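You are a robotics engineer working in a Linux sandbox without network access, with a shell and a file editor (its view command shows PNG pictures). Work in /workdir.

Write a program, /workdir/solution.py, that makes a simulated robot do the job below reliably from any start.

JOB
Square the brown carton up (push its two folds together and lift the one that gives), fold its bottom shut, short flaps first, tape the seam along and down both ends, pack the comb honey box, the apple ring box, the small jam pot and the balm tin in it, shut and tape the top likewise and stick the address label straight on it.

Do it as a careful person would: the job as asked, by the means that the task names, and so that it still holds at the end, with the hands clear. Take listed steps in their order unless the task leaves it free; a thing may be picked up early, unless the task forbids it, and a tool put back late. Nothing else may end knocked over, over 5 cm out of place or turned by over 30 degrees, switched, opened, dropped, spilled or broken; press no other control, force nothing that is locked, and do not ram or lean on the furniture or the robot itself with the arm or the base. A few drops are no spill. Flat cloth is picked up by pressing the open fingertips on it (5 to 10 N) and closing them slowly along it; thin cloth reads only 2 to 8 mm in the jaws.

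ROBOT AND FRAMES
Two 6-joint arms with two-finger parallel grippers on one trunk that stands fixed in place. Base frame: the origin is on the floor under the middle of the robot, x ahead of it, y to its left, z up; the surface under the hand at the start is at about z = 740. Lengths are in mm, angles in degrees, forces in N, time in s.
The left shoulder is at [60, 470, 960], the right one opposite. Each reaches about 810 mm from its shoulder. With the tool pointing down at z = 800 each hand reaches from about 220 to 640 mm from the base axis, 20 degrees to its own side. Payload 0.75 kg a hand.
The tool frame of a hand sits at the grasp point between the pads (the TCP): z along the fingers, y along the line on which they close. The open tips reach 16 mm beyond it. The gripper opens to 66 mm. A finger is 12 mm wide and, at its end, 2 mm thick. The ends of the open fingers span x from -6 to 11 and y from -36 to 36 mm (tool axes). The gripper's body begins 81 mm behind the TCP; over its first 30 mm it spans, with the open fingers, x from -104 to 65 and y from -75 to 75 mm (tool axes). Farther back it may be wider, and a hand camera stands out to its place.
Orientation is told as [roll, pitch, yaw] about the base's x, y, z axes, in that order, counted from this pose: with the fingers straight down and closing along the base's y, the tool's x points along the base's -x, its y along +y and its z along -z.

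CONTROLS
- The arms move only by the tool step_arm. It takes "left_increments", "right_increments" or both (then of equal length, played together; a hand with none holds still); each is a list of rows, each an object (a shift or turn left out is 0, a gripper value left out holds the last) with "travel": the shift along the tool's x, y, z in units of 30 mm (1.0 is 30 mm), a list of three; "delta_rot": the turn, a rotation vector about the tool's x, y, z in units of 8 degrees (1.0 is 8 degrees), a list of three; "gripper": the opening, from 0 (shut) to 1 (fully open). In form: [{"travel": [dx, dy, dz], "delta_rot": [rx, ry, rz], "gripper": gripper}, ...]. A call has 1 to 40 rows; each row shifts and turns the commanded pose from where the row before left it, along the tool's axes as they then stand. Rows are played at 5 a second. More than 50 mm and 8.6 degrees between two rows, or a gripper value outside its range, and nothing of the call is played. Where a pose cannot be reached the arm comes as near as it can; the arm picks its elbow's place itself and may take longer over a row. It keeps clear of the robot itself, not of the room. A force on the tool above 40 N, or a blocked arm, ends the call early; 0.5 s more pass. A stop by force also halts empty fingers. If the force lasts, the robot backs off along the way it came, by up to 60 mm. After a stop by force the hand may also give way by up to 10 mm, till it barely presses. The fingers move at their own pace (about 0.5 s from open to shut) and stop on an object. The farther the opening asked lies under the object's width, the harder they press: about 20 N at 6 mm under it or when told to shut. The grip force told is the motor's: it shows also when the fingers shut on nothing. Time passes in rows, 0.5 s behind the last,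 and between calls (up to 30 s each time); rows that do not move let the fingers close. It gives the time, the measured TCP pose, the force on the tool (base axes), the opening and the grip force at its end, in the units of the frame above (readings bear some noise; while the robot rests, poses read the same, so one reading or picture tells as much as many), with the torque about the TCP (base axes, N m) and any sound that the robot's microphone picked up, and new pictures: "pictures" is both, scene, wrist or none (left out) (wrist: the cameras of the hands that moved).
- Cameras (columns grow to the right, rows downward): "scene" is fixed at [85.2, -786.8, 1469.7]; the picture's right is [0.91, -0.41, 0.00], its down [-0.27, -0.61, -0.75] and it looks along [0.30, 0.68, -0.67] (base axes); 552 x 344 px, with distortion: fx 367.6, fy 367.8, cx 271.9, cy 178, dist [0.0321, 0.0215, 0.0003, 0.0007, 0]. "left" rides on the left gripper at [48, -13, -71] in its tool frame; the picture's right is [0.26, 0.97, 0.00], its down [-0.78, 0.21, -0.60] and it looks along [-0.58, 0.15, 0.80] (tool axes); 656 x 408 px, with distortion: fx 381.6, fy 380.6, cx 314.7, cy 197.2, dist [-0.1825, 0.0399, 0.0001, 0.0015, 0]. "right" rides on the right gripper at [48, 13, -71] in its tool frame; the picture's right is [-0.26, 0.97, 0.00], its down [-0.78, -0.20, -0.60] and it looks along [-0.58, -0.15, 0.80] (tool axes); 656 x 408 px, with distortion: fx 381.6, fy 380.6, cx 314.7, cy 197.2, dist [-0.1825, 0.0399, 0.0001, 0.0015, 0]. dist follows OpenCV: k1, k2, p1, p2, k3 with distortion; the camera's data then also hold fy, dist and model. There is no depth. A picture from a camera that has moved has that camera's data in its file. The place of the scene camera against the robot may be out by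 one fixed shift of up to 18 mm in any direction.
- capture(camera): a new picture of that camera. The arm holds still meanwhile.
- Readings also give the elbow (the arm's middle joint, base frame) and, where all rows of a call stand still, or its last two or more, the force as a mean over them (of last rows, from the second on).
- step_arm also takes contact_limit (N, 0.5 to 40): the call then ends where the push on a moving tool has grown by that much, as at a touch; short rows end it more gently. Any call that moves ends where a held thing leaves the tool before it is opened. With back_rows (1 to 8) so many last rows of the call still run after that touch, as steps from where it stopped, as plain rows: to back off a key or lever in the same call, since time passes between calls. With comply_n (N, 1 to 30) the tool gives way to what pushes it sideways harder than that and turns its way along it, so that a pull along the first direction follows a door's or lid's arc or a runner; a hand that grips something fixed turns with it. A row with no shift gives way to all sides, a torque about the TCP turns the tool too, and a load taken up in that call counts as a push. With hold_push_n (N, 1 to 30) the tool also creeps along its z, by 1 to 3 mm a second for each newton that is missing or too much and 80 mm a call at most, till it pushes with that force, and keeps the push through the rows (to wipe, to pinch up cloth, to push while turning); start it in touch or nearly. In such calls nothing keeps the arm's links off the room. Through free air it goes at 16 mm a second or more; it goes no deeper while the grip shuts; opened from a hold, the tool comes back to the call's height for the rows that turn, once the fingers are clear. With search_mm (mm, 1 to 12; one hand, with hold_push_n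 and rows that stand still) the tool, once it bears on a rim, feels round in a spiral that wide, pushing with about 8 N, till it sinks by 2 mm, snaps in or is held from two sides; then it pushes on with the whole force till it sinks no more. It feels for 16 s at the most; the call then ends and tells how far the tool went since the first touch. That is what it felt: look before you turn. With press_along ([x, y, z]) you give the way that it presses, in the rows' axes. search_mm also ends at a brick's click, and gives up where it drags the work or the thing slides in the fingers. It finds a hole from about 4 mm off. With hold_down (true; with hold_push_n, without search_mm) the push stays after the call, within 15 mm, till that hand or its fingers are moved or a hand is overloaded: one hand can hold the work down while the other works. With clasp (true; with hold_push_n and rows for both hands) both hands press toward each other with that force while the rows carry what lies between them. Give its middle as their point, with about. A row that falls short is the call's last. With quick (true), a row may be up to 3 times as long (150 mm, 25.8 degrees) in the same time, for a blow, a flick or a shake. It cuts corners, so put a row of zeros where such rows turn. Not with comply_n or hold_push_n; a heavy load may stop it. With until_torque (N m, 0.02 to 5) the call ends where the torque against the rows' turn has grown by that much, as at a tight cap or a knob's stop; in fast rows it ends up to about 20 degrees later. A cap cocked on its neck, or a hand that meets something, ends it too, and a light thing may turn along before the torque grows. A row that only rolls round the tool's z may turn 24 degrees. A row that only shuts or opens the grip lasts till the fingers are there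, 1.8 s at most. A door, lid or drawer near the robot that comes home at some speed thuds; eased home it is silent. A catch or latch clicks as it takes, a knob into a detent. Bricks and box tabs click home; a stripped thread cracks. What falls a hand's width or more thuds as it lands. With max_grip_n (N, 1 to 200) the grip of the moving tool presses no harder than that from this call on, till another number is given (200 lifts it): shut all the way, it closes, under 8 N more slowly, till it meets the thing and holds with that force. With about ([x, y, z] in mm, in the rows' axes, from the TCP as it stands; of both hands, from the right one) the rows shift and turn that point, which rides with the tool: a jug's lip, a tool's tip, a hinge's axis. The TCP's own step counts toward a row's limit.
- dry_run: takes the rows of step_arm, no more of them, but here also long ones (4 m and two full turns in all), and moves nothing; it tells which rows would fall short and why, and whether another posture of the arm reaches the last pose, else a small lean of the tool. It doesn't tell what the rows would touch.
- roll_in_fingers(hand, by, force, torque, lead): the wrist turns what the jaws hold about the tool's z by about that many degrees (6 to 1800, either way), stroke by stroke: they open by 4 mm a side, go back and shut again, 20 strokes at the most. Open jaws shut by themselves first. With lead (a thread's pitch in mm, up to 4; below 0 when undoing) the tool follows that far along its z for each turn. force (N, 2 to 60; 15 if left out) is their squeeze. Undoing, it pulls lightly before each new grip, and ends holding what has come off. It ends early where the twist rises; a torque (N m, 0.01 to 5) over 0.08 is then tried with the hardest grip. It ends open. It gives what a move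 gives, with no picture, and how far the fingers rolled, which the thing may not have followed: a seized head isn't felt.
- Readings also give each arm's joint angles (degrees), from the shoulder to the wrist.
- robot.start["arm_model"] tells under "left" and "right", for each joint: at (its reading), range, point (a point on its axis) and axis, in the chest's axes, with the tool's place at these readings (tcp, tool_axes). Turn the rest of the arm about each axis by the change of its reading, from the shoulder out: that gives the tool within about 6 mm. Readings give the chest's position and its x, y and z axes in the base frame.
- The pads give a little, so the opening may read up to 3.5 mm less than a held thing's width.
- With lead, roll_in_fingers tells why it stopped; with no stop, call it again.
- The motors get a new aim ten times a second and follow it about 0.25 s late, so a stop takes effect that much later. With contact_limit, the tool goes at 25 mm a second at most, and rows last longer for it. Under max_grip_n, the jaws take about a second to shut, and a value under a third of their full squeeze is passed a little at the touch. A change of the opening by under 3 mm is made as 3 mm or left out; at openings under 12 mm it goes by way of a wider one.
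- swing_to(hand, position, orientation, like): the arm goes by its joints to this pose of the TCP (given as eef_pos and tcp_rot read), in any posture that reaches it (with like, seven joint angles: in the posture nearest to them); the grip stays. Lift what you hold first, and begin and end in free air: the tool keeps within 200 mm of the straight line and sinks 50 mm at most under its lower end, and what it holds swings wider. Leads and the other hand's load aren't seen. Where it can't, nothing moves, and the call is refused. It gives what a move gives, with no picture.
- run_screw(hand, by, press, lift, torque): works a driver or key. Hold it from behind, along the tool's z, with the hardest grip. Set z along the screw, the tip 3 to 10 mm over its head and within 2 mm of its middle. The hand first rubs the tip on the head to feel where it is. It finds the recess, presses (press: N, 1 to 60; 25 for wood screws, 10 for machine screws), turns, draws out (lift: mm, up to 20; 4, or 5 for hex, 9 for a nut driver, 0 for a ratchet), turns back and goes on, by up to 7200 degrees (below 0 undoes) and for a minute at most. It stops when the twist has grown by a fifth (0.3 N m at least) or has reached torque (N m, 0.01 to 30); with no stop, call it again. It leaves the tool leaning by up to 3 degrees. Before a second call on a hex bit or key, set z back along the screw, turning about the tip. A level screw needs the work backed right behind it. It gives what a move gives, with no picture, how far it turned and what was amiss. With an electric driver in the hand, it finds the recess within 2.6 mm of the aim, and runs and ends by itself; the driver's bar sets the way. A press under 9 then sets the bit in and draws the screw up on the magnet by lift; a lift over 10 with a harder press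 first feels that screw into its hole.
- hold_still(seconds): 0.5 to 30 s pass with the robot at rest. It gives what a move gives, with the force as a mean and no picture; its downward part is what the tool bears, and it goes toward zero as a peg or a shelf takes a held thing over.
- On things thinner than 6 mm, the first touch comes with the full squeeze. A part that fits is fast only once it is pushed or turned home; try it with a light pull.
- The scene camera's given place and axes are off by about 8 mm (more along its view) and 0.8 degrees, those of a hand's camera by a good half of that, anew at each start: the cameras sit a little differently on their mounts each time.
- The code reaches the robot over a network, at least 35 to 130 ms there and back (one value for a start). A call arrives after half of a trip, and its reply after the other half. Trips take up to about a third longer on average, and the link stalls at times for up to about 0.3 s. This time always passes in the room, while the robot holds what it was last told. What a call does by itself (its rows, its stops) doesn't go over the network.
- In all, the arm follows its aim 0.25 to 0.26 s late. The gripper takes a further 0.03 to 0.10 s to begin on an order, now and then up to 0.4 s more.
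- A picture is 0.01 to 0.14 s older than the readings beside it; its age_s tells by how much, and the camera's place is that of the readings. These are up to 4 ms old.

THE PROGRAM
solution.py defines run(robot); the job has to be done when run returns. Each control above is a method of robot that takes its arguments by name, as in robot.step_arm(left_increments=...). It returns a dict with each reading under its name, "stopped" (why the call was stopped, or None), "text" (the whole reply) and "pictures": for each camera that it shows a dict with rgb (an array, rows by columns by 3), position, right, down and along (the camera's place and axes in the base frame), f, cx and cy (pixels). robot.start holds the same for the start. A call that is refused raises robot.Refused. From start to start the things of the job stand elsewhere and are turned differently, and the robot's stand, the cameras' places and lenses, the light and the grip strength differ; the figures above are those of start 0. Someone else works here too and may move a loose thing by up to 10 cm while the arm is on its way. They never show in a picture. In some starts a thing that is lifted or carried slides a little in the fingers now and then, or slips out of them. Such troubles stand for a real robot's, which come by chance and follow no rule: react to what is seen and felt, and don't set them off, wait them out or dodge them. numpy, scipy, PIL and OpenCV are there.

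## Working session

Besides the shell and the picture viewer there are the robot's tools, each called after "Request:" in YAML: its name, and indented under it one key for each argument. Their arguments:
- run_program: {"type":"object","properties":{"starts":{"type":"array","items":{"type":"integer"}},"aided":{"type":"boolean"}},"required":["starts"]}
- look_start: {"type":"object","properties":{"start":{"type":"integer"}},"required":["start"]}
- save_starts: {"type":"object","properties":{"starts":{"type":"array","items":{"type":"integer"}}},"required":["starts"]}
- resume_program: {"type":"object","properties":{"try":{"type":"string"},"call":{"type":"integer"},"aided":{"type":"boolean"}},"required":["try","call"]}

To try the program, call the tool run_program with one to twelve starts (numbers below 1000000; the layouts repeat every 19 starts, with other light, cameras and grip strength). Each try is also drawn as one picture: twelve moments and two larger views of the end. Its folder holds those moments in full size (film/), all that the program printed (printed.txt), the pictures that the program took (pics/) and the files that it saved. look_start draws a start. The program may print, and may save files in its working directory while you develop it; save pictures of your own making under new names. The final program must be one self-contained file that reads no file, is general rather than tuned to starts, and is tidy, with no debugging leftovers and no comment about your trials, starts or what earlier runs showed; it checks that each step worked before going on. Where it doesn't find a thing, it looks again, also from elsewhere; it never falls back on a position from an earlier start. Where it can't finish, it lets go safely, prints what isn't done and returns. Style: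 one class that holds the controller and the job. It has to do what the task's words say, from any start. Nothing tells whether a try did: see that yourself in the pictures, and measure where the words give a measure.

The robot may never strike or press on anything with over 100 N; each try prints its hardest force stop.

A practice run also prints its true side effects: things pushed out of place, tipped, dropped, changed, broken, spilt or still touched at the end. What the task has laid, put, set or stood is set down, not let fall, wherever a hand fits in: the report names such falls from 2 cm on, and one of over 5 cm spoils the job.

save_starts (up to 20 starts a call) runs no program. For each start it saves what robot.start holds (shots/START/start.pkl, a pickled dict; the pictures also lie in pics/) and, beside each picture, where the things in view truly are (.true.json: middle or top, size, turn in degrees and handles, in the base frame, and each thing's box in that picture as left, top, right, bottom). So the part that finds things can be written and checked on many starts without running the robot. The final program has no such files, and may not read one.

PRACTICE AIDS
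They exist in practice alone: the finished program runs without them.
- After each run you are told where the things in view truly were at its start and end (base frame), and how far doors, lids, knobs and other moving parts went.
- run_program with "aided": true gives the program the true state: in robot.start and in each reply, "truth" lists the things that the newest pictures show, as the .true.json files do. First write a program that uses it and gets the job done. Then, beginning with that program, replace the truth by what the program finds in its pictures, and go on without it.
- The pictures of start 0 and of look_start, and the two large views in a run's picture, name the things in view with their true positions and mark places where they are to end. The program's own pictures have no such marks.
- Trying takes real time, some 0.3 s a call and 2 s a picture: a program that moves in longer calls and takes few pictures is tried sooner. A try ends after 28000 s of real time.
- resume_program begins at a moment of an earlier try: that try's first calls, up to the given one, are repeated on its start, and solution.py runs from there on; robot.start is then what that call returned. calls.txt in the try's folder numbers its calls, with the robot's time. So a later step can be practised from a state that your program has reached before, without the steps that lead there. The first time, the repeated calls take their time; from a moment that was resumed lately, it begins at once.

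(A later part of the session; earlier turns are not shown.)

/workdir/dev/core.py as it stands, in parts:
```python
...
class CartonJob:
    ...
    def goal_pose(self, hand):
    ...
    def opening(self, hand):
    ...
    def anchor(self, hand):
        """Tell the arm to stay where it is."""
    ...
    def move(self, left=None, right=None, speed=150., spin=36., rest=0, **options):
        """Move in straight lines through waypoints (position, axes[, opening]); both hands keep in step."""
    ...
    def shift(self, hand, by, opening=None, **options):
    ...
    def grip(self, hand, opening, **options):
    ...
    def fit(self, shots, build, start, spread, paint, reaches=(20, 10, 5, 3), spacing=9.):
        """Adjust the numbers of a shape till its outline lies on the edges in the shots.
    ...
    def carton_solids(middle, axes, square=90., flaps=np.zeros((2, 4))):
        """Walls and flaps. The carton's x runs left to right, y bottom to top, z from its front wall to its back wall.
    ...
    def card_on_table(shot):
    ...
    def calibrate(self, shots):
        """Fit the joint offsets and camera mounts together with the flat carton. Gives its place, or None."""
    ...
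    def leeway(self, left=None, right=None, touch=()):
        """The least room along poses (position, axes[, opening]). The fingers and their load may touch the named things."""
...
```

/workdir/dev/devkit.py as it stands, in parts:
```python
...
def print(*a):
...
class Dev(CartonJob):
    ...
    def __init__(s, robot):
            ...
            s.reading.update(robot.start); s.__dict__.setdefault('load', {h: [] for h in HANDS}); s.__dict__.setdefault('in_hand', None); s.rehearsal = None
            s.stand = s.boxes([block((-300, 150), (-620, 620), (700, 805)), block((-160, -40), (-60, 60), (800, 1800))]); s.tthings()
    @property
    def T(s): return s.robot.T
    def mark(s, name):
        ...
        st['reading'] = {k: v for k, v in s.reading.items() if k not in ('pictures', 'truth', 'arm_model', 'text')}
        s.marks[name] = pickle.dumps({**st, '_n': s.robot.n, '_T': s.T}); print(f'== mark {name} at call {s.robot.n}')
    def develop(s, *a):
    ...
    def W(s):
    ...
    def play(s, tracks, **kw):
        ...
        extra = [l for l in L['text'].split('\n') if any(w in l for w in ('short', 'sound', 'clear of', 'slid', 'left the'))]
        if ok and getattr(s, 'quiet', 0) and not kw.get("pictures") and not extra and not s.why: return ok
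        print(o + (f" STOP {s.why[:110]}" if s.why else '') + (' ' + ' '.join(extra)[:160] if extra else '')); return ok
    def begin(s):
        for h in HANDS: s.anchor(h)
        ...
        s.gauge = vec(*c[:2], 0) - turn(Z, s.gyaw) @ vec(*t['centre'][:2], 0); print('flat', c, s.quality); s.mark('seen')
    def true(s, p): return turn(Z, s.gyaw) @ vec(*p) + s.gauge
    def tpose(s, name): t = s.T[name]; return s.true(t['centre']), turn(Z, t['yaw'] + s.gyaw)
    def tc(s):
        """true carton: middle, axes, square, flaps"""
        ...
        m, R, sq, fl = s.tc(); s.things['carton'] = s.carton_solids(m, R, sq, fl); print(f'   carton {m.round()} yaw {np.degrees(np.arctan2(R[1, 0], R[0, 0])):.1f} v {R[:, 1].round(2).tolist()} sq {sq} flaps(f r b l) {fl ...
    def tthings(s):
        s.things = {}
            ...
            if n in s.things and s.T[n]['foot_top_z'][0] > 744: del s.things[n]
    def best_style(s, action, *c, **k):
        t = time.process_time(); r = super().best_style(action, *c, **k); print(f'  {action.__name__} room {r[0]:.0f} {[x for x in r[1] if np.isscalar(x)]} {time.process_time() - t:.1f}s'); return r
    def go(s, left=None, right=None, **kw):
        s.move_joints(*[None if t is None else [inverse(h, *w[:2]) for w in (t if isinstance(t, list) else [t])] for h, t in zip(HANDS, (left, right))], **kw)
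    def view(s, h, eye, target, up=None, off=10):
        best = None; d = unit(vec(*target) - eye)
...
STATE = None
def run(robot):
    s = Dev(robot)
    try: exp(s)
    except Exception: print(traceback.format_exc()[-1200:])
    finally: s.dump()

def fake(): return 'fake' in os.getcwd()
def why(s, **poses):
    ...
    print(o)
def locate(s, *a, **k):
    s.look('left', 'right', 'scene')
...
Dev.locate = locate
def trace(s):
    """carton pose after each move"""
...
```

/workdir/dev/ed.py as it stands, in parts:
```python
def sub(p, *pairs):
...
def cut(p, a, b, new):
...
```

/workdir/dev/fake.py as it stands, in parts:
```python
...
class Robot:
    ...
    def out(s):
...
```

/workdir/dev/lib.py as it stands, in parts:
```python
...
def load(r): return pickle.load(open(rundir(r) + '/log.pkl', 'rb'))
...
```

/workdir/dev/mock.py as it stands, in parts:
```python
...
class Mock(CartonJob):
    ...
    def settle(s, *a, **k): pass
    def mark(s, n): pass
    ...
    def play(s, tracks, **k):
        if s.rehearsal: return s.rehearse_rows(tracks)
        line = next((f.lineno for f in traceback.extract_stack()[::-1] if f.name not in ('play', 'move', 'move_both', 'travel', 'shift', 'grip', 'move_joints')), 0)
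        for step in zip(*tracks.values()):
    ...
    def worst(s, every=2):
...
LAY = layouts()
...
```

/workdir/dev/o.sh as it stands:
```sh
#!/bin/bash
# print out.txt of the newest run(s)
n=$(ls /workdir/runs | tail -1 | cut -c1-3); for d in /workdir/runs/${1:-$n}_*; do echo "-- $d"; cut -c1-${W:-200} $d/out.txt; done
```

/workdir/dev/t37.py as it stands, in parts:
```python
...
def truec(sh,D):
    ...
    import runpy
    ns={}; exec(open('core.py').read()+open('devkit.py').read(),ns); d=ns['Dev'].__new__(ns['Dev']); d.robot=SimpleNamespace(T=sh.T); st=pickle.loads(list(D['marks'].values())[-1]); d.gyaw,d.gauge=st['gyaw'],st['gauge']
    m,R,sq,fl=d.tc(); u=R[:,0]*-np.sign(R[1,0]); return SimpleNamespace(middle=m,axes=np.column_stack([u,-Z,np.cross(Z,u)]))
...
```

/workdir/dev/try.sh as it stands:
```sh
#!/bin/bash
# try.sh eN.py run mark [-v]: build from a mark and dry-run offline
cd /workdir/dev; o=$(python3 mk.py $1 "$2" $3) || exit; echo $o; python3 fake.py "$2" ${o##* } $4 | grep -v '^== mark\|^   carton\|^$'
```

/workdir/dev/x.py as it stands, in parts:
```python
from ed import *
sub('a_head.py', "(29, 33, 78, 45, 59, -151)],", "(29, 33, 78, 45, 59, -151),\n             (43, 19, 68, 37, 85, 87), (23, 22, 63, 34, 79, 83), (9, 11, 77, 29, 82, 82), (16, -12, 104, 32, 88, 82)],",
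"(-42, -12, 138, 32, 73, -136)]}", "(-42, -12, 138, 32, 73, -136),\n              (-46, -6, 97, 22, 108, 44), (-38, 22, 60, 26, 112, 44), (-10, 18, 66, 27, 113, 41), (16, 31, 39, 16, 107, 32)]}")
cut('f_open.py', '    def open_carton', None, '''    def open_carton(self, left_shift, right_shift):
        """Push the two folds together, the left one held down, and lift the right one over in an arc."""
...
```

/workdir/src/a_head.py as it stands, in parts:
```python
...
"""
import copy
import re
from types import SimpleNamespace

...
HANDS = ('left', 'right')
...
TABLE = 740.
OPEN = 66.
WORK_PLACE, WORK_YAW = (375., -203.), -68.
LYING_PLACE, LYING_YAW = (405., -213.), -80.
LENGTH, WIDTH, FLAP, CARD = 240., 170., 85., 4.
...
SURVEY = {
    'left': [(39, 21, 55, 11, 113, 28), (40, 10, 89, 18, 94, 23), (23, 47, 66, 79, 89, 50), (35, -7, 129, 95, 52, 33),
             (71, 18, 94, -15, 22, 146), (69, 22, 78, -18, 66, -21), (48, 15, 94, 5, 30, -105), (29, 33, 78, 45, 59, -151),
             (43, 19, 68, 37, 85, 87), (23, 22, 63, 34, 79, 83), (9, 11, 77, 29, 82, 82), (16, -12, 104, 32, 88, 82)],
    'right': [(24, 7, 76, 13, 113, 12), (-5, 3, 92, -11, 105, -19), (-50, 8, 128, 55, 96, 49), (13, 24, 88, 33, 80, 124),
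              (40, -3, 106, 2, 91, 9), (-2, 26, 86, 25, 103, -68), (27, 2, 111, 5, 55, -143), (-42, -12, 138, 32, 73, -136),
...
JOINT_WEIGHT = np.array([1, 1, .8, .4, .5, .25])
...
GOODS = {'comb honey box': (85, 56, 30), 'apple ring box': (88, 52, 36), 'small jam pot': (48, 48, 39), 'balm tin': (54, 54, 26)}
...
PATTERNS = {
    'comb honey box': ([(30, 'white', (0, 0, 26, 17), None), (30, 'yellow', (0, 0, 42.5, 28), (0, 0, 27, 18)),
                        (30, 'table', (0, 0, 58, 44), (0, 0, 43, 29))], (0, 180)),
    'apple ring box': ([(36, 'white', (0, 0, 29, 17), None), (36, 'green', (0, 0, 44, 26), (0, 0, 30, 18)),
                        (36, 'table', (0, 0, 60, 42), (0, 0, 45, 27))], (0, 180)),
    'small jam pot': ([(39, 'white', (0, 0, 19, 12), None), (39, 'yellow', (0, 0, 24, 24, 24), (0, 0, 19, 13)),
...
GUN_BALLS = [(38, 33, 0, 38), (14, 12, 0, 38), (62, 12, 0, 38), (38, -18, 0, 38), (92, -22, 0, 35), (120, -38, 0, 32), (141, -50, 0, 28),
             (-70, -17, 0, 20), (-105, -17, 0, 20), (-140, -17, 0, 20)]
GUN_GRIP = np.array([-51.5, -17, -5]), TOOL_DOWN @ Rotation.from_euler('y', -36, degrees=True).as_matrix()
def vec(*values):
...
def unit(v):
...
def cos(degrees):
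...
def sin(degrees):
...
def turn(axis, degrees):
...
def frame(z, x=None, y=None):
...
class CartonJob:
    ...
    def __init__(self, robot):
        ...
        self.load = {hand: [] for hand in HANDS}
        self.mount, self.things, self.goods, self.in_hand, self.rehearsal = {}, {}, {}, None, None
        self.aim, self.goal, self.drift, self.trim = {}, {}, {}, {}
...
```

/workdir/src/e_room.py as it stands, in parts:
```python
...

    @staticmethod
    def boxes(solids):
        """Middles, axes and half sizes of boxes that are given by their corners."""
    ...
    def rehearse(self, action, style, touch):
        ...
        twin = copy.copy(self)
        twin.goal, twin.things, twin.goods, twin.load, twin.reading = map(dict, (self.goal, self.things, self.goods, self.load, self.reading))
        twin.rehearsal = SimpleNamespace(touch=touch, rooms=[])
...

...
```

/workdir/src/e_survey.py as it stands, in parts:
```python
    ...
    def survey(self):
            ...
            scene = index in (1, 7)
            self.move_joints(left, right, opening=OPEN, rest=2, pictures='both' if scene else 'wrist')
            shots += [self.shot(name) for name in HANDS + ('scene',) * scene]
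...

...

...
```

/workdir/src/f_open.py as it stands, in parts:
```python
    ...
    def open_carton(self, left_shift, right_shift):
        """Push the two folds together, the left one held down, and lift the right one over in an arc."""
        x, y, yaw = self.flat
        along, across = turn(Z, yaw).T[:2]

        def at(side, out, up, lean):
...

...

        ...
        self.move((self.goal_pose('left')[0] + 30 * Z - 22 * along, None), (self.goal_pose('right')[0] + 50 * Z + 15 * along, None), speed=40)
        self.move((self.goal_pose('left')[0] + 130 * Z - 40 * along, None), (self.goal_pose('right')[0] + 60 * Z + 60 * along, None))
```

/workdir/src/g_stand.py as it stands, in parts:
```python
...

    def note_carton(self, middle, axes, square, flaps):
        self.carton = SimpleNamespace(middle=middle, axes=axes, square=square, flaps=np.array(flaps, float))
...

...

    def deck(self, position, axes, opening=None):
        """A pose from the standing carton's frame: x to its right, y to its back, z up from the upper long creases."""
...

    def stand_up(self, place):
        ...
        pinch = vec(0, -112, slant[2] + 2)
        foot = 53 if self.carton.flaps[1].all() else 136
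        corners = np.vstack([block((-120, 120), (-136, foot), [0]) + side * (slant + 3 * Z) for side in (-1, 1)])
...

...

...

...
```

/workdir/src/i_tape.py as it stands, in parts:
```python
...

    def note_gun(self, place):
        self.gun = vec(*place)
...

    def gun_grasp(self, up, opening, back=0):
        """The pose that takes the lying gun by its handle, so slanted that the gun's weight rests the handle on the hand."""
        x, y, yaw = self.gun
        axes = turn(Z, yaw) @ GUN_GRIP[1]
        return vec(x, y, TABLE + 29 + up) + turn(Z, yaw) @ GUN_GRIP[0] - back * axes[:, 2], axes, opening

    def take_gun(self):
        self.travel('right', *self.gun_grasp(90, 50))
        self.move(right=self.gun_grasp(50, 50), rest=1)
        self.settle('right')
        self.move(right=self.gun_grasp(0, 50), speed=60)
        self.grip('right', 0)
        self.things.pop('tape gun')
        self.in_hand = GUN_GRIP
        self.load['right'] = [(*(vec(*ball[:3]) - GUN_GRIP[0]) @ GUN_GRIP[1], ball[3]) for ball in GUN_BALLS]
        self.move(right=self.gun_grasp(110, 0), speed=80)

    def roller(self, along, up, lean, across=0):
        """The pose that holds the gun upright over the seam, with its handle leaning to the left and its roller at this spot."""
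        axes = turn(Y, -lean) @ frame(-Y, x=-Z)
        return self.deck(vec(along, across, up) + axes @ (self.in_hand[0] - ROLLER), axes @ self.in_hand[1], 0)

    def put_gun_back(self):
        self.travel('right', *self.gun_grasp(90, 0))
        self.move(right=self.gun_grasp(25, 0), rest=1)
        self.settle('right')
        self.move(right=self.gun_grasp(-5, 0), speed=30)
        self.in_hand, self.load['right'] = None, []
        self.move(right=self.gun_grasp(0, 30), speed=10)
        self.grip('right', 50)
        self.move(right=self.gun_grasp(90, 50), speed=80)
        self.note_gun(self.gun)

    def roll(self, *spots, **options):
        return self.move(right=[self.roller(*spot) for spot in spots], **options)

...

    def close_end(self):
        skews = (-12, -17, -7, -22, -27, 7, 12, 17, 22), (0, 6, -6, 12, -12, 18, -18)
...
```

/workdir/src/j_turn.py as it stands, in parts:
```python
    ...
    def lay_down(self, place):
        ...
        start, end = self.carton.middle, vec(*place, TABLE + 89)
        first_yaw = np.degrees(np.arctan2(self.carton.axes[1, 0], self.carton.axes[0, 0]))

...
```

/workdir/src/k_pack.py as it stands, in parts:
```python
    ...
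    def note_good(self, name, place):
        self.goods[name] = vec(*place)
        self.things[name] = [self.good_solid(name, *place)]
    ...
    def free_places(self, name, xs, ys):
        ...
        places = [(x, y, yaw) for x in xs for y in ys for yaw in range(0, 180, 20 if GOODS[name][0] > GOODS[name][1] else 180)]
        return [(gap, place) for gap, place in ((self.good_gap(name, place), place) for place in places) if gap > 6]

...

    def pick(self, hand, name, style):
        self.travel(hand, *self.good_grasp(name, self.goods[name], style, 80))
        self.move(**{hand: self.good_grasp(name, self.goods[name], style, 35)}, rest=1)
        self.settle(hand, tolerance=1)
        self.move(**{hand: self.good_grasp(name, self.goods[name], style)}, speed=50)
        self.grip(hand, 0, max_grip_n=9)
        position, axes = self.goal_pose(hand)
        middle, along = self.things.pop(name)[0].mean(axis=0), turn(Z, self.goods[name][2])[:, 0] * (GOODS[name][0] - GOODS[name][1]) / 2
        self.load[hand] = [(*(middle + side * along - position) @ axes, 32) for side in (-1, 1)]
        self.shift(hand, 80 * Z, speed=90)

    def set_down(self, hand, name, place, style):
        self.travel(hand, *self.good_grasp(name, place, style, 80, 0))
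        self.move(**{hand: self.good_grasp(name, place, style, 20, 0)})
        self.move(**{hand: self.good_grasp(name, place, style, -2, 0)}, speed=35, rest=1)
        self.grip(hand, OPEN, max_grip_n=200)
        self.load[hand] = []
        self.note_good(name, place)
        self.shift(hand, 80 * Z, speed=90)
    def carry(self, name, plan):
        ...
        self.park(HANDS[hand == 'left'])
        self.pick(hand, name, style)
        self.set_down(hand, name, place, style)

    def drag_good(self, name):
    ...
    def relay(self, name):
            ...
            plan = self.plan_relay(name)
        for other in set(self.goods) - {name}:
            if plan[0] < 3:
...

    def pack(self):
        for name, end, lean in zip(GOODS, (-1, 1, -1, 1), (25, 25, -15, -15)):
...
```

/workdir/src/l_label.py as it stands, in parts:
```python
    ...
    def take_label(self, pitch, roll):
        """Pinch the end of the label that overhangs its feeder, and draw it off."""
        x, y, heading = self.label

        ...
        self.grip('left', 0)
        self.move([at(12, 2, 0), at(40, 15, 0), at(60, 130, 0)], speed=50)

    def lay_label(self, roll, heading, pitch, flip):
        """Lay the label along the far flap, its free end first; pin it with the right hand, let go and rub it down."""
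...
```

```bash
cd /workdir/dev; python3 - <<'E'
from ed import *
sub('a_head.py', "import copy\n", "import copy\nimport itertools\n",
    "self.mount, self.things, self.goods, self.in_hand, self.rehearsal = {}, {}, {}, None, None",
    "self.mount, self.things, self.places = {}, {}, {}\n        self.carton = self.table = self.gun_home = self.in_hand = self.rehearsal = None")
cut('e_survey.py', "    def find(", None, '''    def find(self, name, shots, near=None):
        """The place (x, y, yaw) of a thing, anywhere on the table or near where it was last; None if it isn't seen."""
        zones, yaws = PATTERNS[name]
        middle, reach = ((480, -200), (300, 680)) if near is None else (near[:2], (125, 125))
        _, place = self.match(shots, zones, middle, reach, range(*yaws, 8), 3.)
        score, place = self.match(shots, zones, place[:2], (9, 9), place[2] + np.arange(-7, 7.1), 1.)
        self.score = score
        return place if score > .5 else None

    def find_table(self, shots):
        """The outline of the table's top."""
        share = self.surface(shots, 'table', vec(100, -1000, TABLE), 5 * X, 5 * Y, (180, 320))
        patches = cv2.morphologyEx((np.nan_to_num(share) > .5).astype(np.uint8), cv2.MORPH_OPEN, np.ones((7, 7)))
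        return cv2.convexHull((np.argwhere(patches) * 5 + (100, -1000)).astype(np.float32))

    def on_table(self, place):
        """How far a place is from the table's edge; below zero beyond it."""
        return cv2.pointPolygonTest(self.table, (float(place[0]), float(place[1])), True)

    @staticmethod
    def solids(name, place):
        """The boxes that a thing fills at a place."""
        if name in GOODS:
            length, width, height = GOODS[name]
            parts = [block((-length / 2, length / 2), (-width / 2, width / 2), (0, height))]
        elif name == 'tape gun':
            parts = [block((-17, 93), (-48, 63), (0, 60)), block((93, 154), (-63, 5), (0, 58)), block((-154, -17), (-30, -4), (0, 49))]
        elif name == 'label feeder':
            parts = [block((-33, 86), (-61, 61), (0, 76))]
        else:
            parts = [vec(107, 0, 132) + block((-20, 0), (-215, 215), (-160, 165)) @ turn(Y, 33).T]
        return [vec(*place[:2], TABLE) + part @ turn(Z, place[2]).T for part in parts]

    def note(self, name, place):
        self.places[name] = vec(*place)
        self.things[name] = self.solids(name, place)

    def view(self, hand, target, heading, elevation, distance):
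        """Take a hand's camera to where it sees a target from about this side and height. Gives its shots: one, or none."""
        here, partner, options = self.goal[hand] + self.offset[hand], HANDS[hand == 'left'], []
        other, obstacles = self.arm_balls(partner, self.goal[partner] + self.offset[partner], self.opening(partner)), self.obstacles()
        for swing, rise, far, roll in itertools.product((0, 25, -25, 50, -50), (0, 12, -12, 25), (1, .8, 1.2), range(0, 360, 30)):
            looking = turn(Z, heading + swing) @ turn(Y, -elevation - rise) @ frame(-X, x=Y)
            axes = looking @ turn(Z, roll) @ turn(X, -8) @ self.mount[hand][1].T
            q = inverse(hand, target - looking[:, 2] * distance * far - axes @ self.mount[hand][0], axes)
            if joint_margin(q) > 10:
                options.append((abs(swing) + 1.5 * abs(rise) + 90 * abs(far - 1) + .2 * np.abs((q - here) * JOINT_WEIGHT).sum(), tuple(q)))
        roomy = (q for _, q in sorted(options) if self.room(vec(*q), self.arm_balls(hand, q, OPEN), obstacles, other) > 18)
        for q in itertools.islice(roomy, 4):
            try:
                self.travel(hand, *forward(hand, q), None if self.load[hand] else OPEN, rest=2, pictures='wrist')
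                return [self.shot(hand)]
            except RuntimeError:
                continue
        return []

    def view_from_above(self, spot, heading=180):
        """A steep look at a spot on the table, with the free hand on its side."""
        hand = min(HANDS, key=lambda hand: np.linalg.norm(shoulder(hand)[:2] - spot[:2]) + 2000 * bool(self.load[hand]))
        return self.view(hand, vec(*spot[:2], TABLE + 40), heading, 68, 320)

    def search(self, name, shots=()):
        """Find and note a thing: in the given shots, else in new ones of its last place, else all over the table."""
        last, shots = self.places.get(name), list(shots)
        place = self.find(name, shots, last) if shots else None
        for heading in () if last is None else (180, 90, -90):
            if place is None:
                shots += self.view_from_above(last, heading)
                place = self.find(name, shots[-1:], last) if heading == 180 else self.find(name, shots, last)
        for spot in itertools.product((350, 560), (300, 50, -200, -450, -700)):
            if place is None:
                place = self.find(name, self.view_from_above(spot) + self.look('scene'))
        if place is None:
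            raise RuntimeError(f'the {name} is nowhere to be seen')
        if name in GOODS and last is not None:
            place[2] = last[2] + (wrap(place[2] - last[2], 180) if GOODS[name][0] > GOODS[name][1] else 0)
        self.note(name, place)

    def still_there(self, name, hand):
        """Look at a thing just before taking it. False if it isn't where the hand was going."""
        last = self.places[name]
        place = self.find(name, self.look(hand), last)
        if place is None or np.linalg.norm(place[:2] - last[:2]) > 10:
            self.shift(hand, 60 * Z)
            self.search(name)
            return False
        self.search(name, [self.shot(hand)])
        return abs(wrap(self.places[name][2] - last[2])) < 8

    # ---------------------------------------------------------------- keeping track of the carton

    def note_carton(self, middle, axes, square, flaps):
        self.carton = SimpleNamespace(middle=middle, axes=axes, square=square, flaps=np.array(flaps, float))
        self.things['carton'] = self.carton_solids(middle, axes, square, self.carton.flaps)

    def note_flaps(self, front, right, back, left):
        carton = self.carton
        self.note_carton(carton.middle, carton.axes, carton.square, [(front, right, back, left), carton.flaps[1]])

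    def note_lying(self, x, y, yaw, square):
        middle = vec(x, y, TABLE + 3.5) + turn(Z, yaw) @ vec(cos(square), 0, sin(square)) * WIDTH / 2
        self.note_carton(middle, turn(Z, yaw), square, np.zeros((2, 4)))

    def carton_yaw(self):
        return np.degrees(np.arctan2(self.carton.axes[1, 0], self.carton.axes[0, 0]))

    def rough_shift(self, shots):
        """The shift and turn of the noted carton that put the most of it on card and the least on the bare table."""
        middle, spots = self.carton.middle, np.vstack(self.things['carton']).reshape(-1, 8, 3)
        spots = np.vstack([.9 * spots + .1 * spots.mean(axis=1, keepdims=True), (spots + spots[:, [2, 3, 6, 7, 0, 1, 4, 5]]) / 2]).reshape(-1, 3)
        shifts = np.array(list(itertools.product(range(-120, 121, 12), range(-120, 121, 12), [0])))
        votes = [cv2.GaussianBlur(((card - 1.5 * table) * shot.seen).astype(np.float32), (0, 0), 3)
                 for shot in shots for card, table, _ in [self.card_on_table(shot)]]
        best = -np.inf, None
        for spin in range(-30, 31, 6):
            points = middle + (spots - middle) @ turn(Z, spin).T + shifts[:, None]
            score = sum(self.sample(vote, self.project(shot, points)).mean(axis=1) for shot, vote in zip(shots, votes))
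            score = score - np.linalg.norm(shifts, axis=1) / 900 - abs(spin) / 300
            best = max(best, (score.max(), (*shifts[score.argmax(), :2], spin)), key=lambda option: option[0])
        return vec(*best[1])

    def fit_carton(self, shots):
        """Fit the noted carton to the shots. Gives the share of its outline that agrees with them."""
        old, lying = self.carton, self.carton.axes[2, 2] > .5

        def build(numbers):
            middle = vec(*numbers[:2], TABLE + 3.5 + WIDTH / 2 * sin(numbers[3]) if lying else old.middle[2])
            self.note_carton(middle, turn(Z, numbers[2]) @ old.axes, numbers[3], numbers[4:].reshape(2, 4))
            return self.things['carton']

        loose = np.where(old.flaps > 80, .5, [[14], [5]]).ravel()
        start = np.r_[old.middle[:2], 0, old.square, old.flaps.ravel()]
        starts = start, start + np.r_[self.rough_shift(shots), np.zeros(9)]
        numbers, agree, in_view = max((self.fit(shots, build, start, np.r_[30, 30, 10, .5 if old.flaps.max() > 80 else 12, loose],
                                                self.card_on_table, (28, 18, 10, 5, 3)) for start in starts), key=lambda result: result[1])
        build(np.r_[numbers[:4], np.where(old.flaps.ravel() > 80, 90, numbers[4:])])
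        self.quality = agree, in_view
        return agree / max(in_view, 100)

    def locate(self, *hands):
        """Look at the carton with the scene camera and these hands' cameras, and note how it stands."""
        shots, guess = [], self.carton
        for elevation in (52, 72):
            for hand in hands:
                shots += self.view(hand, guess.middle + 20 * Z, 105 if hand == 'left' else -105, elevation, 430)
            shots += self.look('scene', *(hand for hand in HANDS if hand not in hands))
            if self.fit_carton(shots) > .3:
                return shots
            self.note_carton(**vars(guess))
        raise RuntimeError('the carton is not as it should be')
''')
cut('g_stand.py', "    def note_carton(", "    def deck(", "")
sub('g_stand.py', "foot = 53 if self.carton.flaps[1].all() else 136", "foot = 53 if self.carton.flaps[1].min() > 80 else 136")
sub('f_open.py', "        x, y, yaw = self.flat\n        along, across = turn(Z, yaw).T[:2]\n", """        along, across = self.carton.axes.T[:2]
        x, y = (self.carton.middle - along * WIDTH / 2 * cos(self.carton.square))[:2]
""", "+ 60 * Z + 60 * along, None))\n", "+ 60 * Z + 60 * along, None))\n        self.note_lying(x, y, self.carton_yaw(), 65)\n")
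cut('i_tape.py', "    def note_gun(", "    def gun_grasp(", "")
sub('i_tape.py', "x, y, yaw = self.gun\n", "x, y, yaw = self.places['tape gun']\n", "self.note_gun(self.gun)", "self.note('tape gun', place)",
    "    def put_gun_back(self):\n", "    def put_gun_down(self, place):\n        self.places['tape gun'] = place\n")
cut('i_tape.py', "    def take_gun(", "    def roller(", '''    def take_gun(self):
        """True if the right hand has the gun."""
        self.travel('right', *self.gun_grasp(90, 50))
        if not self.still_there('tape gun', 'right'):
            return False
        self.move(right=self.gun_grasp(50, 50), rest=1)
        self.settle('right')
        self.move(right=self.gun_grasp(0, 50), speed=60)
        self.grip('right', 0)
        if not 17 < self.opening('right') < 28:
            self.move(right=[self.gun_grasp(0, 50), self.gun_grasp(90, 50)], speed=60)
            return False
        self.things.pop('tape gun')
        self.in_hand = GUN_GRIP
        self.load['right'] = [(*(vec(*ball[:3]) - GUN_GRIP[0]) @ GUN_GRIP[1], ball[3]) for ball in GUN_BALLS]
        self.move(right=self.gun_grasp(110, 0), speed=80)
        return True

    def gun_stop(self):
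        """Where to lay the gun between the two seams: at its own place, unless it would be in the way there."""
        def rating(place):
            gap = self.gap(np.column_stack([np.vstack(self.solids('tape gun', place)), np.zeros(24)]), self.obstacles())
            return min(gap, 60, self.on_table(place) - 60) - np.linalg.norm(place - self.gun_home) / 20

        if self.gun_home[1] < -590:
            return self.gun_home
        return max((vec(x, y, 0) for x in range(380, 481, 20) for y in (-600, -630, -660)), key=rating)

''')
cut('i_tape.py', "    def close_end(", None, '''    def close_end(self, gun_place):
        """Shut the upper end of the standing carton and tape it."""
        skews = (-12, -17, -7, -22, -27, 7, 12, 17, 22), (0, 6, -6, 12, -12, 18, -18)
        self.perform(self.crease_short_flaps, *skews)
        self.locate(*HANDS)
        self.perform(self.shut_flaps, *skews)
        self.locate('right')
        self.insist(self.take_gun)
        self.perform(self.start_tape, (12, 16, 8, 4))
        self.perform(self.end_tape, self.holds(), (47, 44, 50))
        self.park('left')
        self.put_gun_down(gun_place)
        self.locate(*HANDS)
''')
sub('j_turn.py', "first_yaw = np.degrees(np.arctan2(self.carton.axes[1, 0], self.carton.axes[0, 0]))", "first_yaw = self.carton_yaw()")
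cut('k_pack.py', "    @staticmethod\n    def good_solid", "    @staticmethod\n    def good_grasp", "")
sub('k_pack.py', "self.goods[", "self.places[", "self.note_good(", "self.note(", "set(self.goods) - {name}", "[other for other in GOODS if other in self.places and other != name]", ", pictures='both'", "",
    "if gap > 6]", "if gap > 6 and self.on_table(place) > 30]")
cut('k_pack.py', "    def pick(", "        position, axes = self.goal_pose(hand)", '''    def pick(self, hand, name, style):
        """True if the hand has the good."""
        self.travel(hand, *self.good_grasp(name, self.places[name], style, 80))
        if not self.still_there(name, hand):
            return False
        self.move(**{hand: self.good_grasp(name, self.places[name], style, 35)}, rest=1)
        self.settle(hand, tolerance=1)
        if not self.still_there(name, hand):
            return False
        self.move(**{hand: self.good_grasp(name, self.places[name], style)}, speed=50)
        self.grip(hand, 0, max_grip_n=9)
        if not self.has(hand, name):
            self.grip(hand, OPEN, max_grip_n=200)
            self.shift(hand, 80 * Z, speed=90)
            return False
''')
sub('k_pack.py', "        self.shift(hand, 80 * Z, speed=90)\n\n    def set_down", '''        self.shift(hand, 80 * Z, speed=90)
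        return True

    def has(self, hand, name):
        return abs(self.opening(hand) + 1.5 - GOODS[name][1]) < 5

    def set_down''', "        self.pick(hand, name, style)\n        self.set_down(hand, name, place, style)\n", "        if self.pick(hand, name, style):\n            self.set_down(hand, name, place, style)\n")
cut('k_pack.py', "    def pack(", None, '''    def pack_good(self, name, end, lean):
        """True once the good is in the carton."""
        if self.stowing_grasp(name, self.places[name])[0] < 3:
            self.relay(name)
        self.park('left')
        room, style = self.stowing_grasp(name, self.places[name])
        if room < -2 or not self.pick('right', name, style):
            return False
        self.stow(name, end, lean)
        del self.places[name]
        return True

    def pack(self):
        for name, end, lean in zip(GOODS, (-1, 1, -1, 1), (25, 25, -15, -15)):
            self.insist(self.pack_good, name, end, lean)
        self.locate(*HANDS)
''')
sub('l_label.py', "x, y, heading = self.label", "x, y, heading = self.places['label feeder']", "at(60, 130, 0)], speed=50)\n", "at(60, 130, 0)], speed=50)\n        self.load['left'] = [(3, 0, 45, 25), (3, 0, 85, 30)]\n")
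sub('e_room.py', "twin.goal, twin.things, twin.goods, twin.load, twin.reading = map(dict, (self.goal, self.things, self.goods, self.load, self.reading))", "twin.goal, twin.things, twin.places, twin.load, twin.reading = map(dict, (self.goal, self.things, self.places, self.load, self.reading))")
open('/workdir/src/m_job.py', 'w').write('''
    # ---------------------------------------------------------------- the job

    @staticmethod
    def insist(step, *arguments):
        """Repeat a step till it has worked."""
        if not any(step(*arguments) for _ in range(4)):
            raise RuntimeError(step.__name__.replace('_', ' ') + ' keeps failing')

    def find_things(self):
        for hand in HANDS:
            self.anchor(hand)
        shots = self.survey()
        flat = self.calibrate(shots)
        if flat is None:
            raise RuntimeError('the flat carton is not seen')
        self.note_lying(*flat, 2)
        self.table = self.find_table(shots)
        for name in reversed(PATTERNS):
            self.search(name, shots)
        self.gun_home = self.places['tape gun']

    def square_carton(self):
        shifts = 0, 20, -20, 35, -35
        self.perform(self.open_carton, shifts + (90, -90), shifts)
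        self.locate(*HANDS)
        self.park('left')
        self.stand_up(WORK_PLACE)
        self.square_up(WORK_PLACE)
        self.locate(*HANDS)

    def close_bottom(self):
        self.close_end(self.gun_stop())

    def turn_over(self):
        self.lay_down(LYING_PLACE)
        self.locate(*HANDS)
        self.park('left')
        self.stand_up(WORK_PLACE)
        self.grip('right', 40)
        self.shift('right', 80 * Z)
        self.locate(*HANDS)

    def close_top(self):
        self.close_end(self.gun_home)

    def stick_label(self):
        self.park('right')
        self.search('label feeder')
        self.perform(self.take_label, (16, 20, 25, 30), (-90,), touch=('label feeder',))
        self.perform(self.lay_label, (-90,), (0, 20, -20, 40, -40), (70, 55, 80), (0, 180))
        self.park('left')
        self.locate(*HANDS)

    def run(self):
        steps = [self.find_things, self.square_carton, self.close_bottom, self.turn_over, self.pack, self.close_top, self.stick_label]
        for step in steps:
            step()
        self.park(*HANDS)
''')
open('/workdir/src/z_tail.py', 'w').write('\n\ndef run(robot):\n    CartonJob(robot).run()\n')
E
python3 mk.py; cat lay.py | head -20; python3 -c "
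from mock import *
print([ (k,[n for n in ('comb honey box', 'apple ring box', 'small jam pot', 'balm tin', 'label feeder', 'red tape gun', 'address label', 'leaflet') if n not in LAY[k]]) for k in LAY])"
```

```text
from lib import *
import json, os
def layouts():
    out = {}
    for k in range(19):
        T = {}
        for f in glob.glob(f'/workdir/shots/{k}/**/*.true.json', recursive=True):
            j = json.load(open(f)); j = j if isinstance(j, list) else j.get('things', j)
            for t in j: T[t['name'].replace('brown carton ', '')] = t
        for d in glob.glob(f'/workdir/runs/009_start{k}') + glob.glob(f'/workdir/runs/03[678]_start{k}'):
            if os.path.exists(d + '/log.pkl'):
                L = pickle.load(open(d + '/log.pkl', 'rb'))['log']
                if L[1]['n'] == 1: T = {**L[min(10, len(L) - 1)]['T'], **T}
        out[k] = T
    return out
if __name__ == '__main__':
    ims = []
    for k, T in layouts().items():
        im = np.full((175, 290, 3), 255, np.uint8); P = lambda p: np.round(np.c_[(400 - p[:, 1]) / 4, (800 - p[:, 0]) / 4] * 8).astype(np.int32)
        def rect(c, sz, yaw, col):
[(0, ['leaflet']), (1, ['leaflet']), (2, []), (3, []), (4, []), (5, []), (6, []), (7, ['leaflet']), (8, ['leaflet']), (9, ['leaflet']), (10, ['leaflet']), (11, ['leaflet']), (12, []), (13, ['leaflet']), (14, []), (15, ['label feeder', 'red tape gun', 'leaflet']), (16, ['red tape gun']), (17, ['red tape gun']), (18, [])]
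```

```bash
cd /workdir/dev; python3 - <<'E'
s = open('devkit.py').read()
def cut(a, b, new=''):
    global s
    i = s.index(a); j = s.index(b, i + 1); s = s[:i] + new + s[j:]
cut("    def begin(s):", "    def true(s", '''    def calibrate(s, shots):
        c = super().calibrate(shots); t = s.T.get('brown carton')
        if t and c is not None: s.gyaw = c[2] - t['yaw']; s.gauge = vec(*c[:2], 0) - turn(Z, s.gyaw) @ vec(*t['centre'][:2], 0)
        print('flat', c, s.quality); return c
    def tplace(s, name):
        t = s.T.get({'tape gun': 'red tape gun', 'label feeder': 'address label'}.get(name, name))
        if not t: return None
        p = np.r_[s.true(t['centre'])[:2], t['yaw'] + s.gyaw + 90 * (name in ('label feeder', 'leaflet'))]
        return p - 107 * turn(Z, p[2])[:, 0] * (name == 'leaflet')
    def find(s, name, shots, near=None):
        if fake(): return s.places[name].copy()
        p = super().find(name, shots, near); t = s.tplace(name); e = None if p is None or t is None else np.r_[(p - t)[:2], wrap((p - t)[2], 180) * (name not in ('balm tin', 'small jam pot'))]
        if p is None or s.score < .65 or (e is not None and np.abs(e).max() > (25 if name == 'leaflet' else 3.5)) or not getattr(s, 'quiet', 0): print(f'  #{s.robot.n} find {name} {s.score:.2f}', None if p is None else p.round(), 'err', None if e is None else e.round())
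        return p
''')
cut("    def tthings(s):", "    def best_style")
s = s.replace("; s.tthings()", "").replace("def view(s, h, eye", "def peek(s, h, eye")
cut("def locate(s, *a, **k):", "def trace(s)", '''def tcarton(s):
    m, R, sq, fl = s.tc()
    if abs(R[2, 1]) > .8:
        u = R[:, 0] * (1 if R[1, 0] < 0 else -1)
        if R[1, 0] > 0: fl = fl[:, [2, 3, 0, 1]]
        if R[2, 1] > 0: fl = fl[::-1][:, [2, 1, 0, 3]]; sq = 180 - sq
        u = unit(u * (1, 1, 0)); R = np.column_stack([u, -Z, np.cross(Z, u)])
    return m, R, sq, fl
def fit_carton(s, shots):
    if fake(): return 1
    old = s.carton; r = CartonJob.fit_carton(s, shots); c = s.carton; o = f'  #{s.robot.n} carton {c.middle[:2].round()} y{s.carton_yaw():.1f} sq{c.square:.0f} {c.flaps[0].round().astype(int)} q{s.quality}'
    if 'brown carton' in s.T:
        m, R, sq, fl = tcarton(s); e = np.r_[c.middle - m, wrap(s.carton_yaw() - np.degrees(np.arctan2(R[1, 0], R[0, 0]))), c.square - sq]
        o += f' err{e.round().astype(int)} true{fl.round().astype(int).ravel()}'
        if getattr(s, 'crutch', 0) and (np.abs(e).max() > 7 or r < .3): s.note_carton(m, R, sq, np.where(old.flaps > 80, 90, fl)); o += ' CRUTCH'; r = 1
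    print(' '.join(o.split()).replace('[ ', '[')); return r
Dev.fit_carton = fit_carton
def marked(*names):
    for n in names:
        def f(s, *a, _n=n, **k):
            r = getattr(CartonJob, _n)(s, *a, **k)
            if not s.rehearsal: s.mark(_n + '2' * (_n in s.marks))
            return r
        f.__name__ = n; setattr(Dev, n, f)
STEPS = ['find_things', 'square_carton', 'close_bottom', 'turn_over', 'pack', 'close_top', 'stick_label']
def steps(s, first='find_things', last='stick_label'):
    for n in STEPS[STEPS.index(first):STEPS.index(last) + 1]: getattr(s, n)(); s.mark(n)
''')
s = s.replace("print(f'== mark {name} at call {s.robot.n}')", "print(f'== {name} #{s.robot.n} {s.reading[\"clock\"]:.0f}s')")
s = s.replace("""if ok and getattr(s, 'quiet', 0) and not kw.get("pictures") and not extra and not s.why: return ok""", """if ok and getattr(s, 'quiet', 0) and not extra and not (s.why and 'held thing' not in s.why): return ok""")
s = s.replace("{[x for x in r[1] if np.isscalar(x)]} {time.process_time() - t:.1f}s'); return r", "{[x for x in r[1] if np.isscalar(x)]}') if r[0] < 6 or not getattr(s, 'quiet', 0) else 0; return r")
open('devkit.py', 'w').write(s)
E
sed -i "s/grep -v '^== mark\\\\|^   carton\\\\|^\$'/grep -v '^\$'/" try.sh; cat try.sh | tail -1
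cat > e32.py <<'E'
def exp(s):
    s.show = ''; s.quiet = True; s.crutch = True; marked('open_carton', 'crease_short_flaps', 'shut_flaps', 'take_gun', 'start_tape', 'lay_down', 'take_label'); steps(s); s.park(*HANDS)
E
cat > flow.py <<'E'
"""whole flow on the kinematic mock, per layout"""
import os; os.environ['OMP_NUM_THREADS'] = '1'
from mock import *
from multiprocessing import Pool
class Flow(Mock):
    def __init__(s, k):
        super().__init__(); s.jump = False; s.in_hand = None; s.places = {}; s.out = []; L = LAY[k]; s.mount = load('054_start18')['mount']
        s.goal = {h: vec(*SURVEY[h][-1]) for h in HANDS}; s.table = np.float32([[245, -830], [900, -830], [900, 420], [245, 420]])
        for n in PATTERNS:
            t = L.get({'tape gun': 'red tape gun', 'label feeder': 'address label'}.get(n, n))
            if t is None: t = dict(centre=[450, -620, 0], yaw=0) if n == 'tape gun' else dict(centre=[740, -280, 0], yaw=-90)
            p = np.r_[t['centre'][:2], t['yaw'] + 90 * (n in ('label feeder', 'leaflet'))]; s.note(n, p - 107 * turn(Z, p[2])[:, 0] * (n == 'leaflet'))
        s.note_lying(*L['brown carton']['centre'][:2], L['brown carton']['yaw'], 2); s.gun_home = s.places['tape gun']
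    def look(s, *a): return []
    def shot(s, n): return None
    def find(s, name, shots, near=None): return s.places[name].copy()
    def fit_carton(s, shots): return 1
    def has(s, *a): return True
    def view(s, h, *a):
        r = super().view(h, *a)
        if not r: s.out.append(f'noview:{h}')
        return r
    def grip(s, h, o, **k): return super().grip(h, 22 if o == 0 and sys._getframe(1).f_code.co_name == 'take_gun' else o, **k)
    def best_style(s, action, *c, **k):
        r = super().best_style(action, *c, **k)
        if r[0] < 4: s.out.append(f'{action.__name__}={r[0]:.0f}')
        return r
def one(k):
    cv2.setNumThreads(1); s = Flow(k); t = time.process_time()
    for n in ['square_carton', 'close_bottom', 'turn_over', 'pack', 'close_top', 'stick_label']:
        try: getattr(s, n)()
        except RuntimeError as e: s.out.append(f'FAIL {n} {e} {[f.name for f in traceback.extract_tb(e.__traceback__)][2:5]}'); break
        w = ' '.join(x for x in s.worst().split() if int(x.split('=')[-1].split('@')[0]) < -1) if False else s.worst2()
        if w: s.out.append(f'[{n}: {w}]')
    return f'{k}: ' + ' '.join(s.out) + f' {time.process_time() - t:.0f}s'
def worst2(s):
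    import re
    return ' '.join(f'{a.strip()}={b}@{c}' for a, b, c in re.findall(r'([^=]+)=(-?\d+)@(\S+)', s.worst()) if int(b) < 0 and not any(x in c for x in ('pick', 'take_', 'put_gun', 'set_down', 'drag', 'still')))
Flow.worst2 = worst2
if __name__ == '__main__':
    for o in Pool(2).imap(one, [int(a) for a in sys.argv[1:]] or range(19)): print(o, flush=True)
E
sed -i "s/line = next((f.lineno for f in traceback.extract_stack()\[::-1\] if f.name not in ('play', 'move', 'move_both', 'travel', 'shift', 'grip', 'move_joints')), 0)/line = next((f.name for f in traceback.extract_stack()[::-1] if f.name not in ('play', 'move', 'move_both', 'travel', 'shift', 'grip', 'move_joints', 'roll')), 0)/" mock.py; time python3 flow.py 18 5
```

```text
cd /workdir/dev; o=$(python3 mk.py $1 "$2" $3) || exit; echo $o; python3 fake.py "$2" ${o##* } $4 | grep -v '^$'
18: shut_flaps=2 FAIL turn_over the left arm cannot reach [270. -56. 885.] ['lay_down', 'travel', 'travel'] 4s
5: shut_flaps=2 FAIL turn_over the left arm cannot reach [270. -56. 885.] ['lay_down', 'travel', 'travel'] 4s
real	0m4.919s
user	0m8.944s
sys	0m0.156s
```

```bash
cd /workdir/dev; W=170 ./o.sh 042 | head -12; cat > t45.py <<'E'
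from flow import *
def ways(s, place, gap0=35, ly=LYING_YAW):
    start, end = s.carton.middle, vec(*place, TABLE + 89); first_yaw = s.carton_yaw()
    def clasp(side, roll, hinge, angle, gap=-10, up=0):
        share = angle / 90
        turned = turn(Z, first_yaw + (ly - first_yaw) * share) @ turn(X, -angle)
        middle = start + (end - start) * share + Z * (up + 50 * sin(2 * angle))
        return tip(middle + turned @ vec(side * (124 + gap), -42, 10), turned @ frame(-side * X, x=Z) @ turn(Z, roll) @ turn(Y, hinge), 56)
    def way(*style):
        return ([clasp(*style, 0, gap0), clasp(*style, 0, 8), clasp(*style, 0)] + [clasp(*style, angle, up=25) for angle in range(0, 91, 15)] + [clasp(*style, 90, up=2), clasp(*style, 90, 10), clasp(*style, 90, 35, 15)])
    s.things.pop('carton'); o = ''
    for hand, side in zip(HANDS, (-1, 1)):
        r, roll, hinge = max((s.leeway(**{hand: way(side, roll, hinge)}), roll, hinge) for roll in range(0, 360, 15) for hinge in (0, -5)); W = way(side, roll, hinge)
        i = np.argmin([s.leeway(**{hand: w}) for w in W]); o += f' | {r:.0f} r{roll} h{hinge} @{i} {why(s, hand, W[i])} {inverse(hand, *W[i][:2]).round().astype(int)}'
    return o
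for c, yaw in (((375, -203), -68), ((375, -203), -74), ((375, -203), -80), ((395, -203), -68), ((395, -220), -68), ((375, -220), -74)):
    s = Flow(18); s.note_carton(vec(*c, TABLE + 136), turn(Z, yaw) @ turn(X, -90), 90, [[90] * 4, [0] * 4]); print(c, yaw, ways(s, LYING_PLACE))
E
python3 t45.py
```

```text
-- /workdir/runs/042_start18
#106 282s L[329 202 1097] e[-2 3 0] F[3 -3 0] g0 R[338 -657 854] e[0 -3 0] F[0 1 -6] g50 C[398 -212 876] y-74 t0 W91
   carton [ 398. -212.  876.] yaw -74.4 sq 90.9 flaps(f r b l) [[90, 90, 90, 90], [0, 0, 0, 0]]
#116 316s L[332 201 1098] e[1 2 1] F[5 -5 2] g56 C[413 -216 829] y-81 t0 W91
   carton [ 413. -216.  829.] yaw -81.4 v [-0.99, -0.15, 0.0] sq 90.9 flaps(f r b l) [[90, 90, 90, 90], [0, 0, 1, 0]]
== mark laid at call 116
#127 347s L[331 201 1102] e[0 3 5] F[1 -3 0] g56 R[379 -352 1127] e[-3 0 3] F[8 4 5] g40 C[409 -201 793] y-63 t0 W91
   carton [ 409. -201.  793.] yaw -63.0 sq 89.1 flaps(f r b l) [[1, 0, -1, 0], [90, 90, 90, 90]]
== mark over at call 127
#129 352s R[456 -410 884] e[-3 0 -1] F[-1 0 2] g66 C[409 -201 793] y-63 t0 W91
#131 355s L[317 12 908] e[-1 0 -1] F[-4 8 1] g66 C[409 -201 793] y-63 t0 W91
== mark end at call 131
(375, -203) -68  | -6 r345 h-5 @0 lim=-6 stand=-5 [ 68  36 116 178  57  16] | 18 r315 h-5 @0  [-14  42 103  61 105 -15]
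(375, -203) -74  | 8 r345 h-5 @2 lim=8 [ 63  41 105 164  52  24] | 21 r285 h-5 @12  [-15  44  97  66 102  50]
(375, -203) -80  | 16 r15 h-5 @10  [ 48  51  87 135  56 103] | 23 r255 h-5 @12  [-15  43 100  68 100  19]
(395, -203) -68  | -1 r330 h-5 @0 lim=-1 stand=0 [ 64  37 114 173  57  34] | 17 r315 h-5 @0  [-13  44  97  62 106 -12]
(395, -220) -68  | -2 r330 h-5 @0 lim=-2 stand=0 [ 65  39 110 174  55  33] | 15 r315 h-5 @0  [-15  45  96  60 108 -12]
(375, -220) -74  | 7 r345 h-5 @1 lim=7 [ 63  40 105 165  52  23] | 20 r300 h-5 @12  [-14  44  96  66 103  65]
```

```bash
cd /workdir/dev; cat > t45.py <<'E'
from flow import *
def ways(s, place, gap0=25, ly=LYING_YAW):
    start, end = s.carton.middle, vec(*place, TABLE + 89); first_yaw = s.carton_yaw()
    def clasp(side, roll, hinge, near, angle, gap=-10, up=0):
        share = angle / 90
        turned = turn(Z, first_yaw + (ly - first_yaw) * share) @ turn(X, -angle)
        middle = start + (end - start) * share + Z * (up + 50 * sin(2 * angle))
        return tip(middle + turned @ vec(side * (124 + gap), -near, 10), turned @ frame(-side * X, x=Z) @ turn(Z, roll) @ turn(Y, hinge), 56)
    def way(*style):
        return ([clasp(*style, 0, gap0), clasp(*style, 0, 8), clasp(*style, 0)] + [clasp(*style, angle, up=25) for angle in range(0, 91, 15)] + [clasp(*style, 90, up=2), clasp(*style, 90, 10), clasp(*style, 90, 35, 15)])
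    s.things.pop('carton'); o = ''
    for hand, side, near, H in [('left', -1, n, H) for n in (42, 25, 10) for H in ((0, -5, 5), (-8, 8))]:
        r, roll, hinge = max((s.leeway(**{hand: way(side, roll, hinge, near)}), roll, hinge) for roll in range(0, 360, 15) for hinge in H); W = way(side, roll, hinge, near)
        i = np.argmin([s.leeway(**{hand: w}) for w in W]); o += f' | n{near} {r:.0f} r{roll} h{hinge} @{i} {why(s, hand, W[i]).split("=")[0]}'
    return o
for c, yaw in (((375, -203), -62), ((375, -203), -68), ((375, -203), -74), ((395, -203), -68), ((395, -220), -64), ((360, -190), -66)):
    s = Flow(18); s.note_carton(vec(*c, TABLE + 136), turn(Z, yaw) @ turn(X, -90), 90, [[90] * 4, [0] * 4]); print(c, yaw, ways(s, LYING_PLACE))
E
python3 t45.py; W=150 ./o.sh 037 | grep -i "carton\|mark" | tail -12;  W=150 ./o.sh 038 | grep -i "carton\|mark" | tail -5
```

```text
(375, -203) -62  | n42 -994 r345 h5 @0 stand | n42 -20 r90 h8 @11 apple rin#12 | n25 -994 r345 h5 @0 stand | n25 -14 r300 h-8 @0 stand | n10 -25 r75 h5 @11 table | n10 -10 r300 h-8 @11 apple rin#11
(375, -203) -68  | n42 -1 r135 h5 @0 lim | n42 1 r45 h8 @0 lim | n25 -1 r330 h-5 @0 lim | n25 2 r330 h-8 @0 lim | n10 1 r315 h-5 @11 comb hone#8 | n10 -3 r315 h-8 @11 comb hone#8
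(375, -203) -74  | n42 9 r330 h-5 @0 stand | n42 12 r330 h-8 @10 lim | n25 11 r315 h-5 @10 lim | n25 9 r315 h-8 @10 lim | n10 8 r315 h0 @11 comb hone#8 | n10 1 r150 h-8 @11 apple rin#12
(395, -203) -68  | n42 1 r45 h5 @1 lim | n42 3 r330 h-8 @0 lim | n25 4 r315 h-5 @0 lim | n25 9 r315 h-8 @0 lim | n10 1 r315 h-5 @11 comb hone#8 | n10 -3 r315 h-8 @11 comb hone#8
(395, -220) -64  | n42 -9 r60 h5 @11 comb hone#12 | n42 -4 r135 h8 @0 lim | n25 -5 r300 h-5 @0 lim | n25 -2 r300 h-8 @9 lim | n10 -4 r315 h-5 @0 lim | n10 -3 r315 h-8 @11 comb hone#8
(360, -190) -66  | n42 -8 r135 h5 @0 lim | n42 -4 r135 h8 @10 label fee#12 | n25 -7 r30 h5 @0 lim | n25 -5 r30 h8 @0 stand | n10 -7 r345 h-5 @0 lim | n10 -6 r330 h-8 @0 stand
== mark open at call 33
    s.stand_up(place); s.look('scene'); s.mark('stood'); s.square_up(place); s.locate(); s.mark('square')
== mark seen at call 10
   carton [ 382. -298.  821.] yaw -85.0 sq 65.3 flaps(f r b l) [[0, 0, 0, 0], [0, 0, 0, 0]]
== mark open at call 27
== mark stood at call 34
   carton [ 390. -210.  876.] yaw -68.6 sq 91.1 flaps(f r b l) [[0, 0, 1, 1], [1, 0, 0, 0]]
== mark square at call 40
   carton [ 391. -212.  876.] yaw -68.6 sq 88.9 flaps(f r b l) [[0, 47, 1, 46], [0, 0, 0, 0]]
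== mark creased at call 46
   carton [ 406. -211.  876.] yaw -74.8 sq 90.9 flaps(f r b l) [[90, 90, 88, 90], [-5, 0, 0, 0]]
== mark shut at call 65
   carton [ 401. -213.  876.] yaw -74.7 v [-0.0, 0.0, -1.0] sq 90.9 flaps(f r b l) [[90, 90, 90, 90], [-1, 0, 0, 0]]
   carton [ 401. -213.  876.] yaw -74.7 v [-0.0, 0.0, -1.0] sq 90.9 flaps(f r b l) [[90, 90, 90, 90], [-1, 0, 0, 0]]
   carton [ 401. -213.  876.] yaw -74.7 v [-0.0, 0.0, -1.0] sq 90.9 flaps(f r b l) [[90, 90, 90, 90], [-1, 0, 0, 0]]
== mark taped at call 94
== mark back at call 105
```

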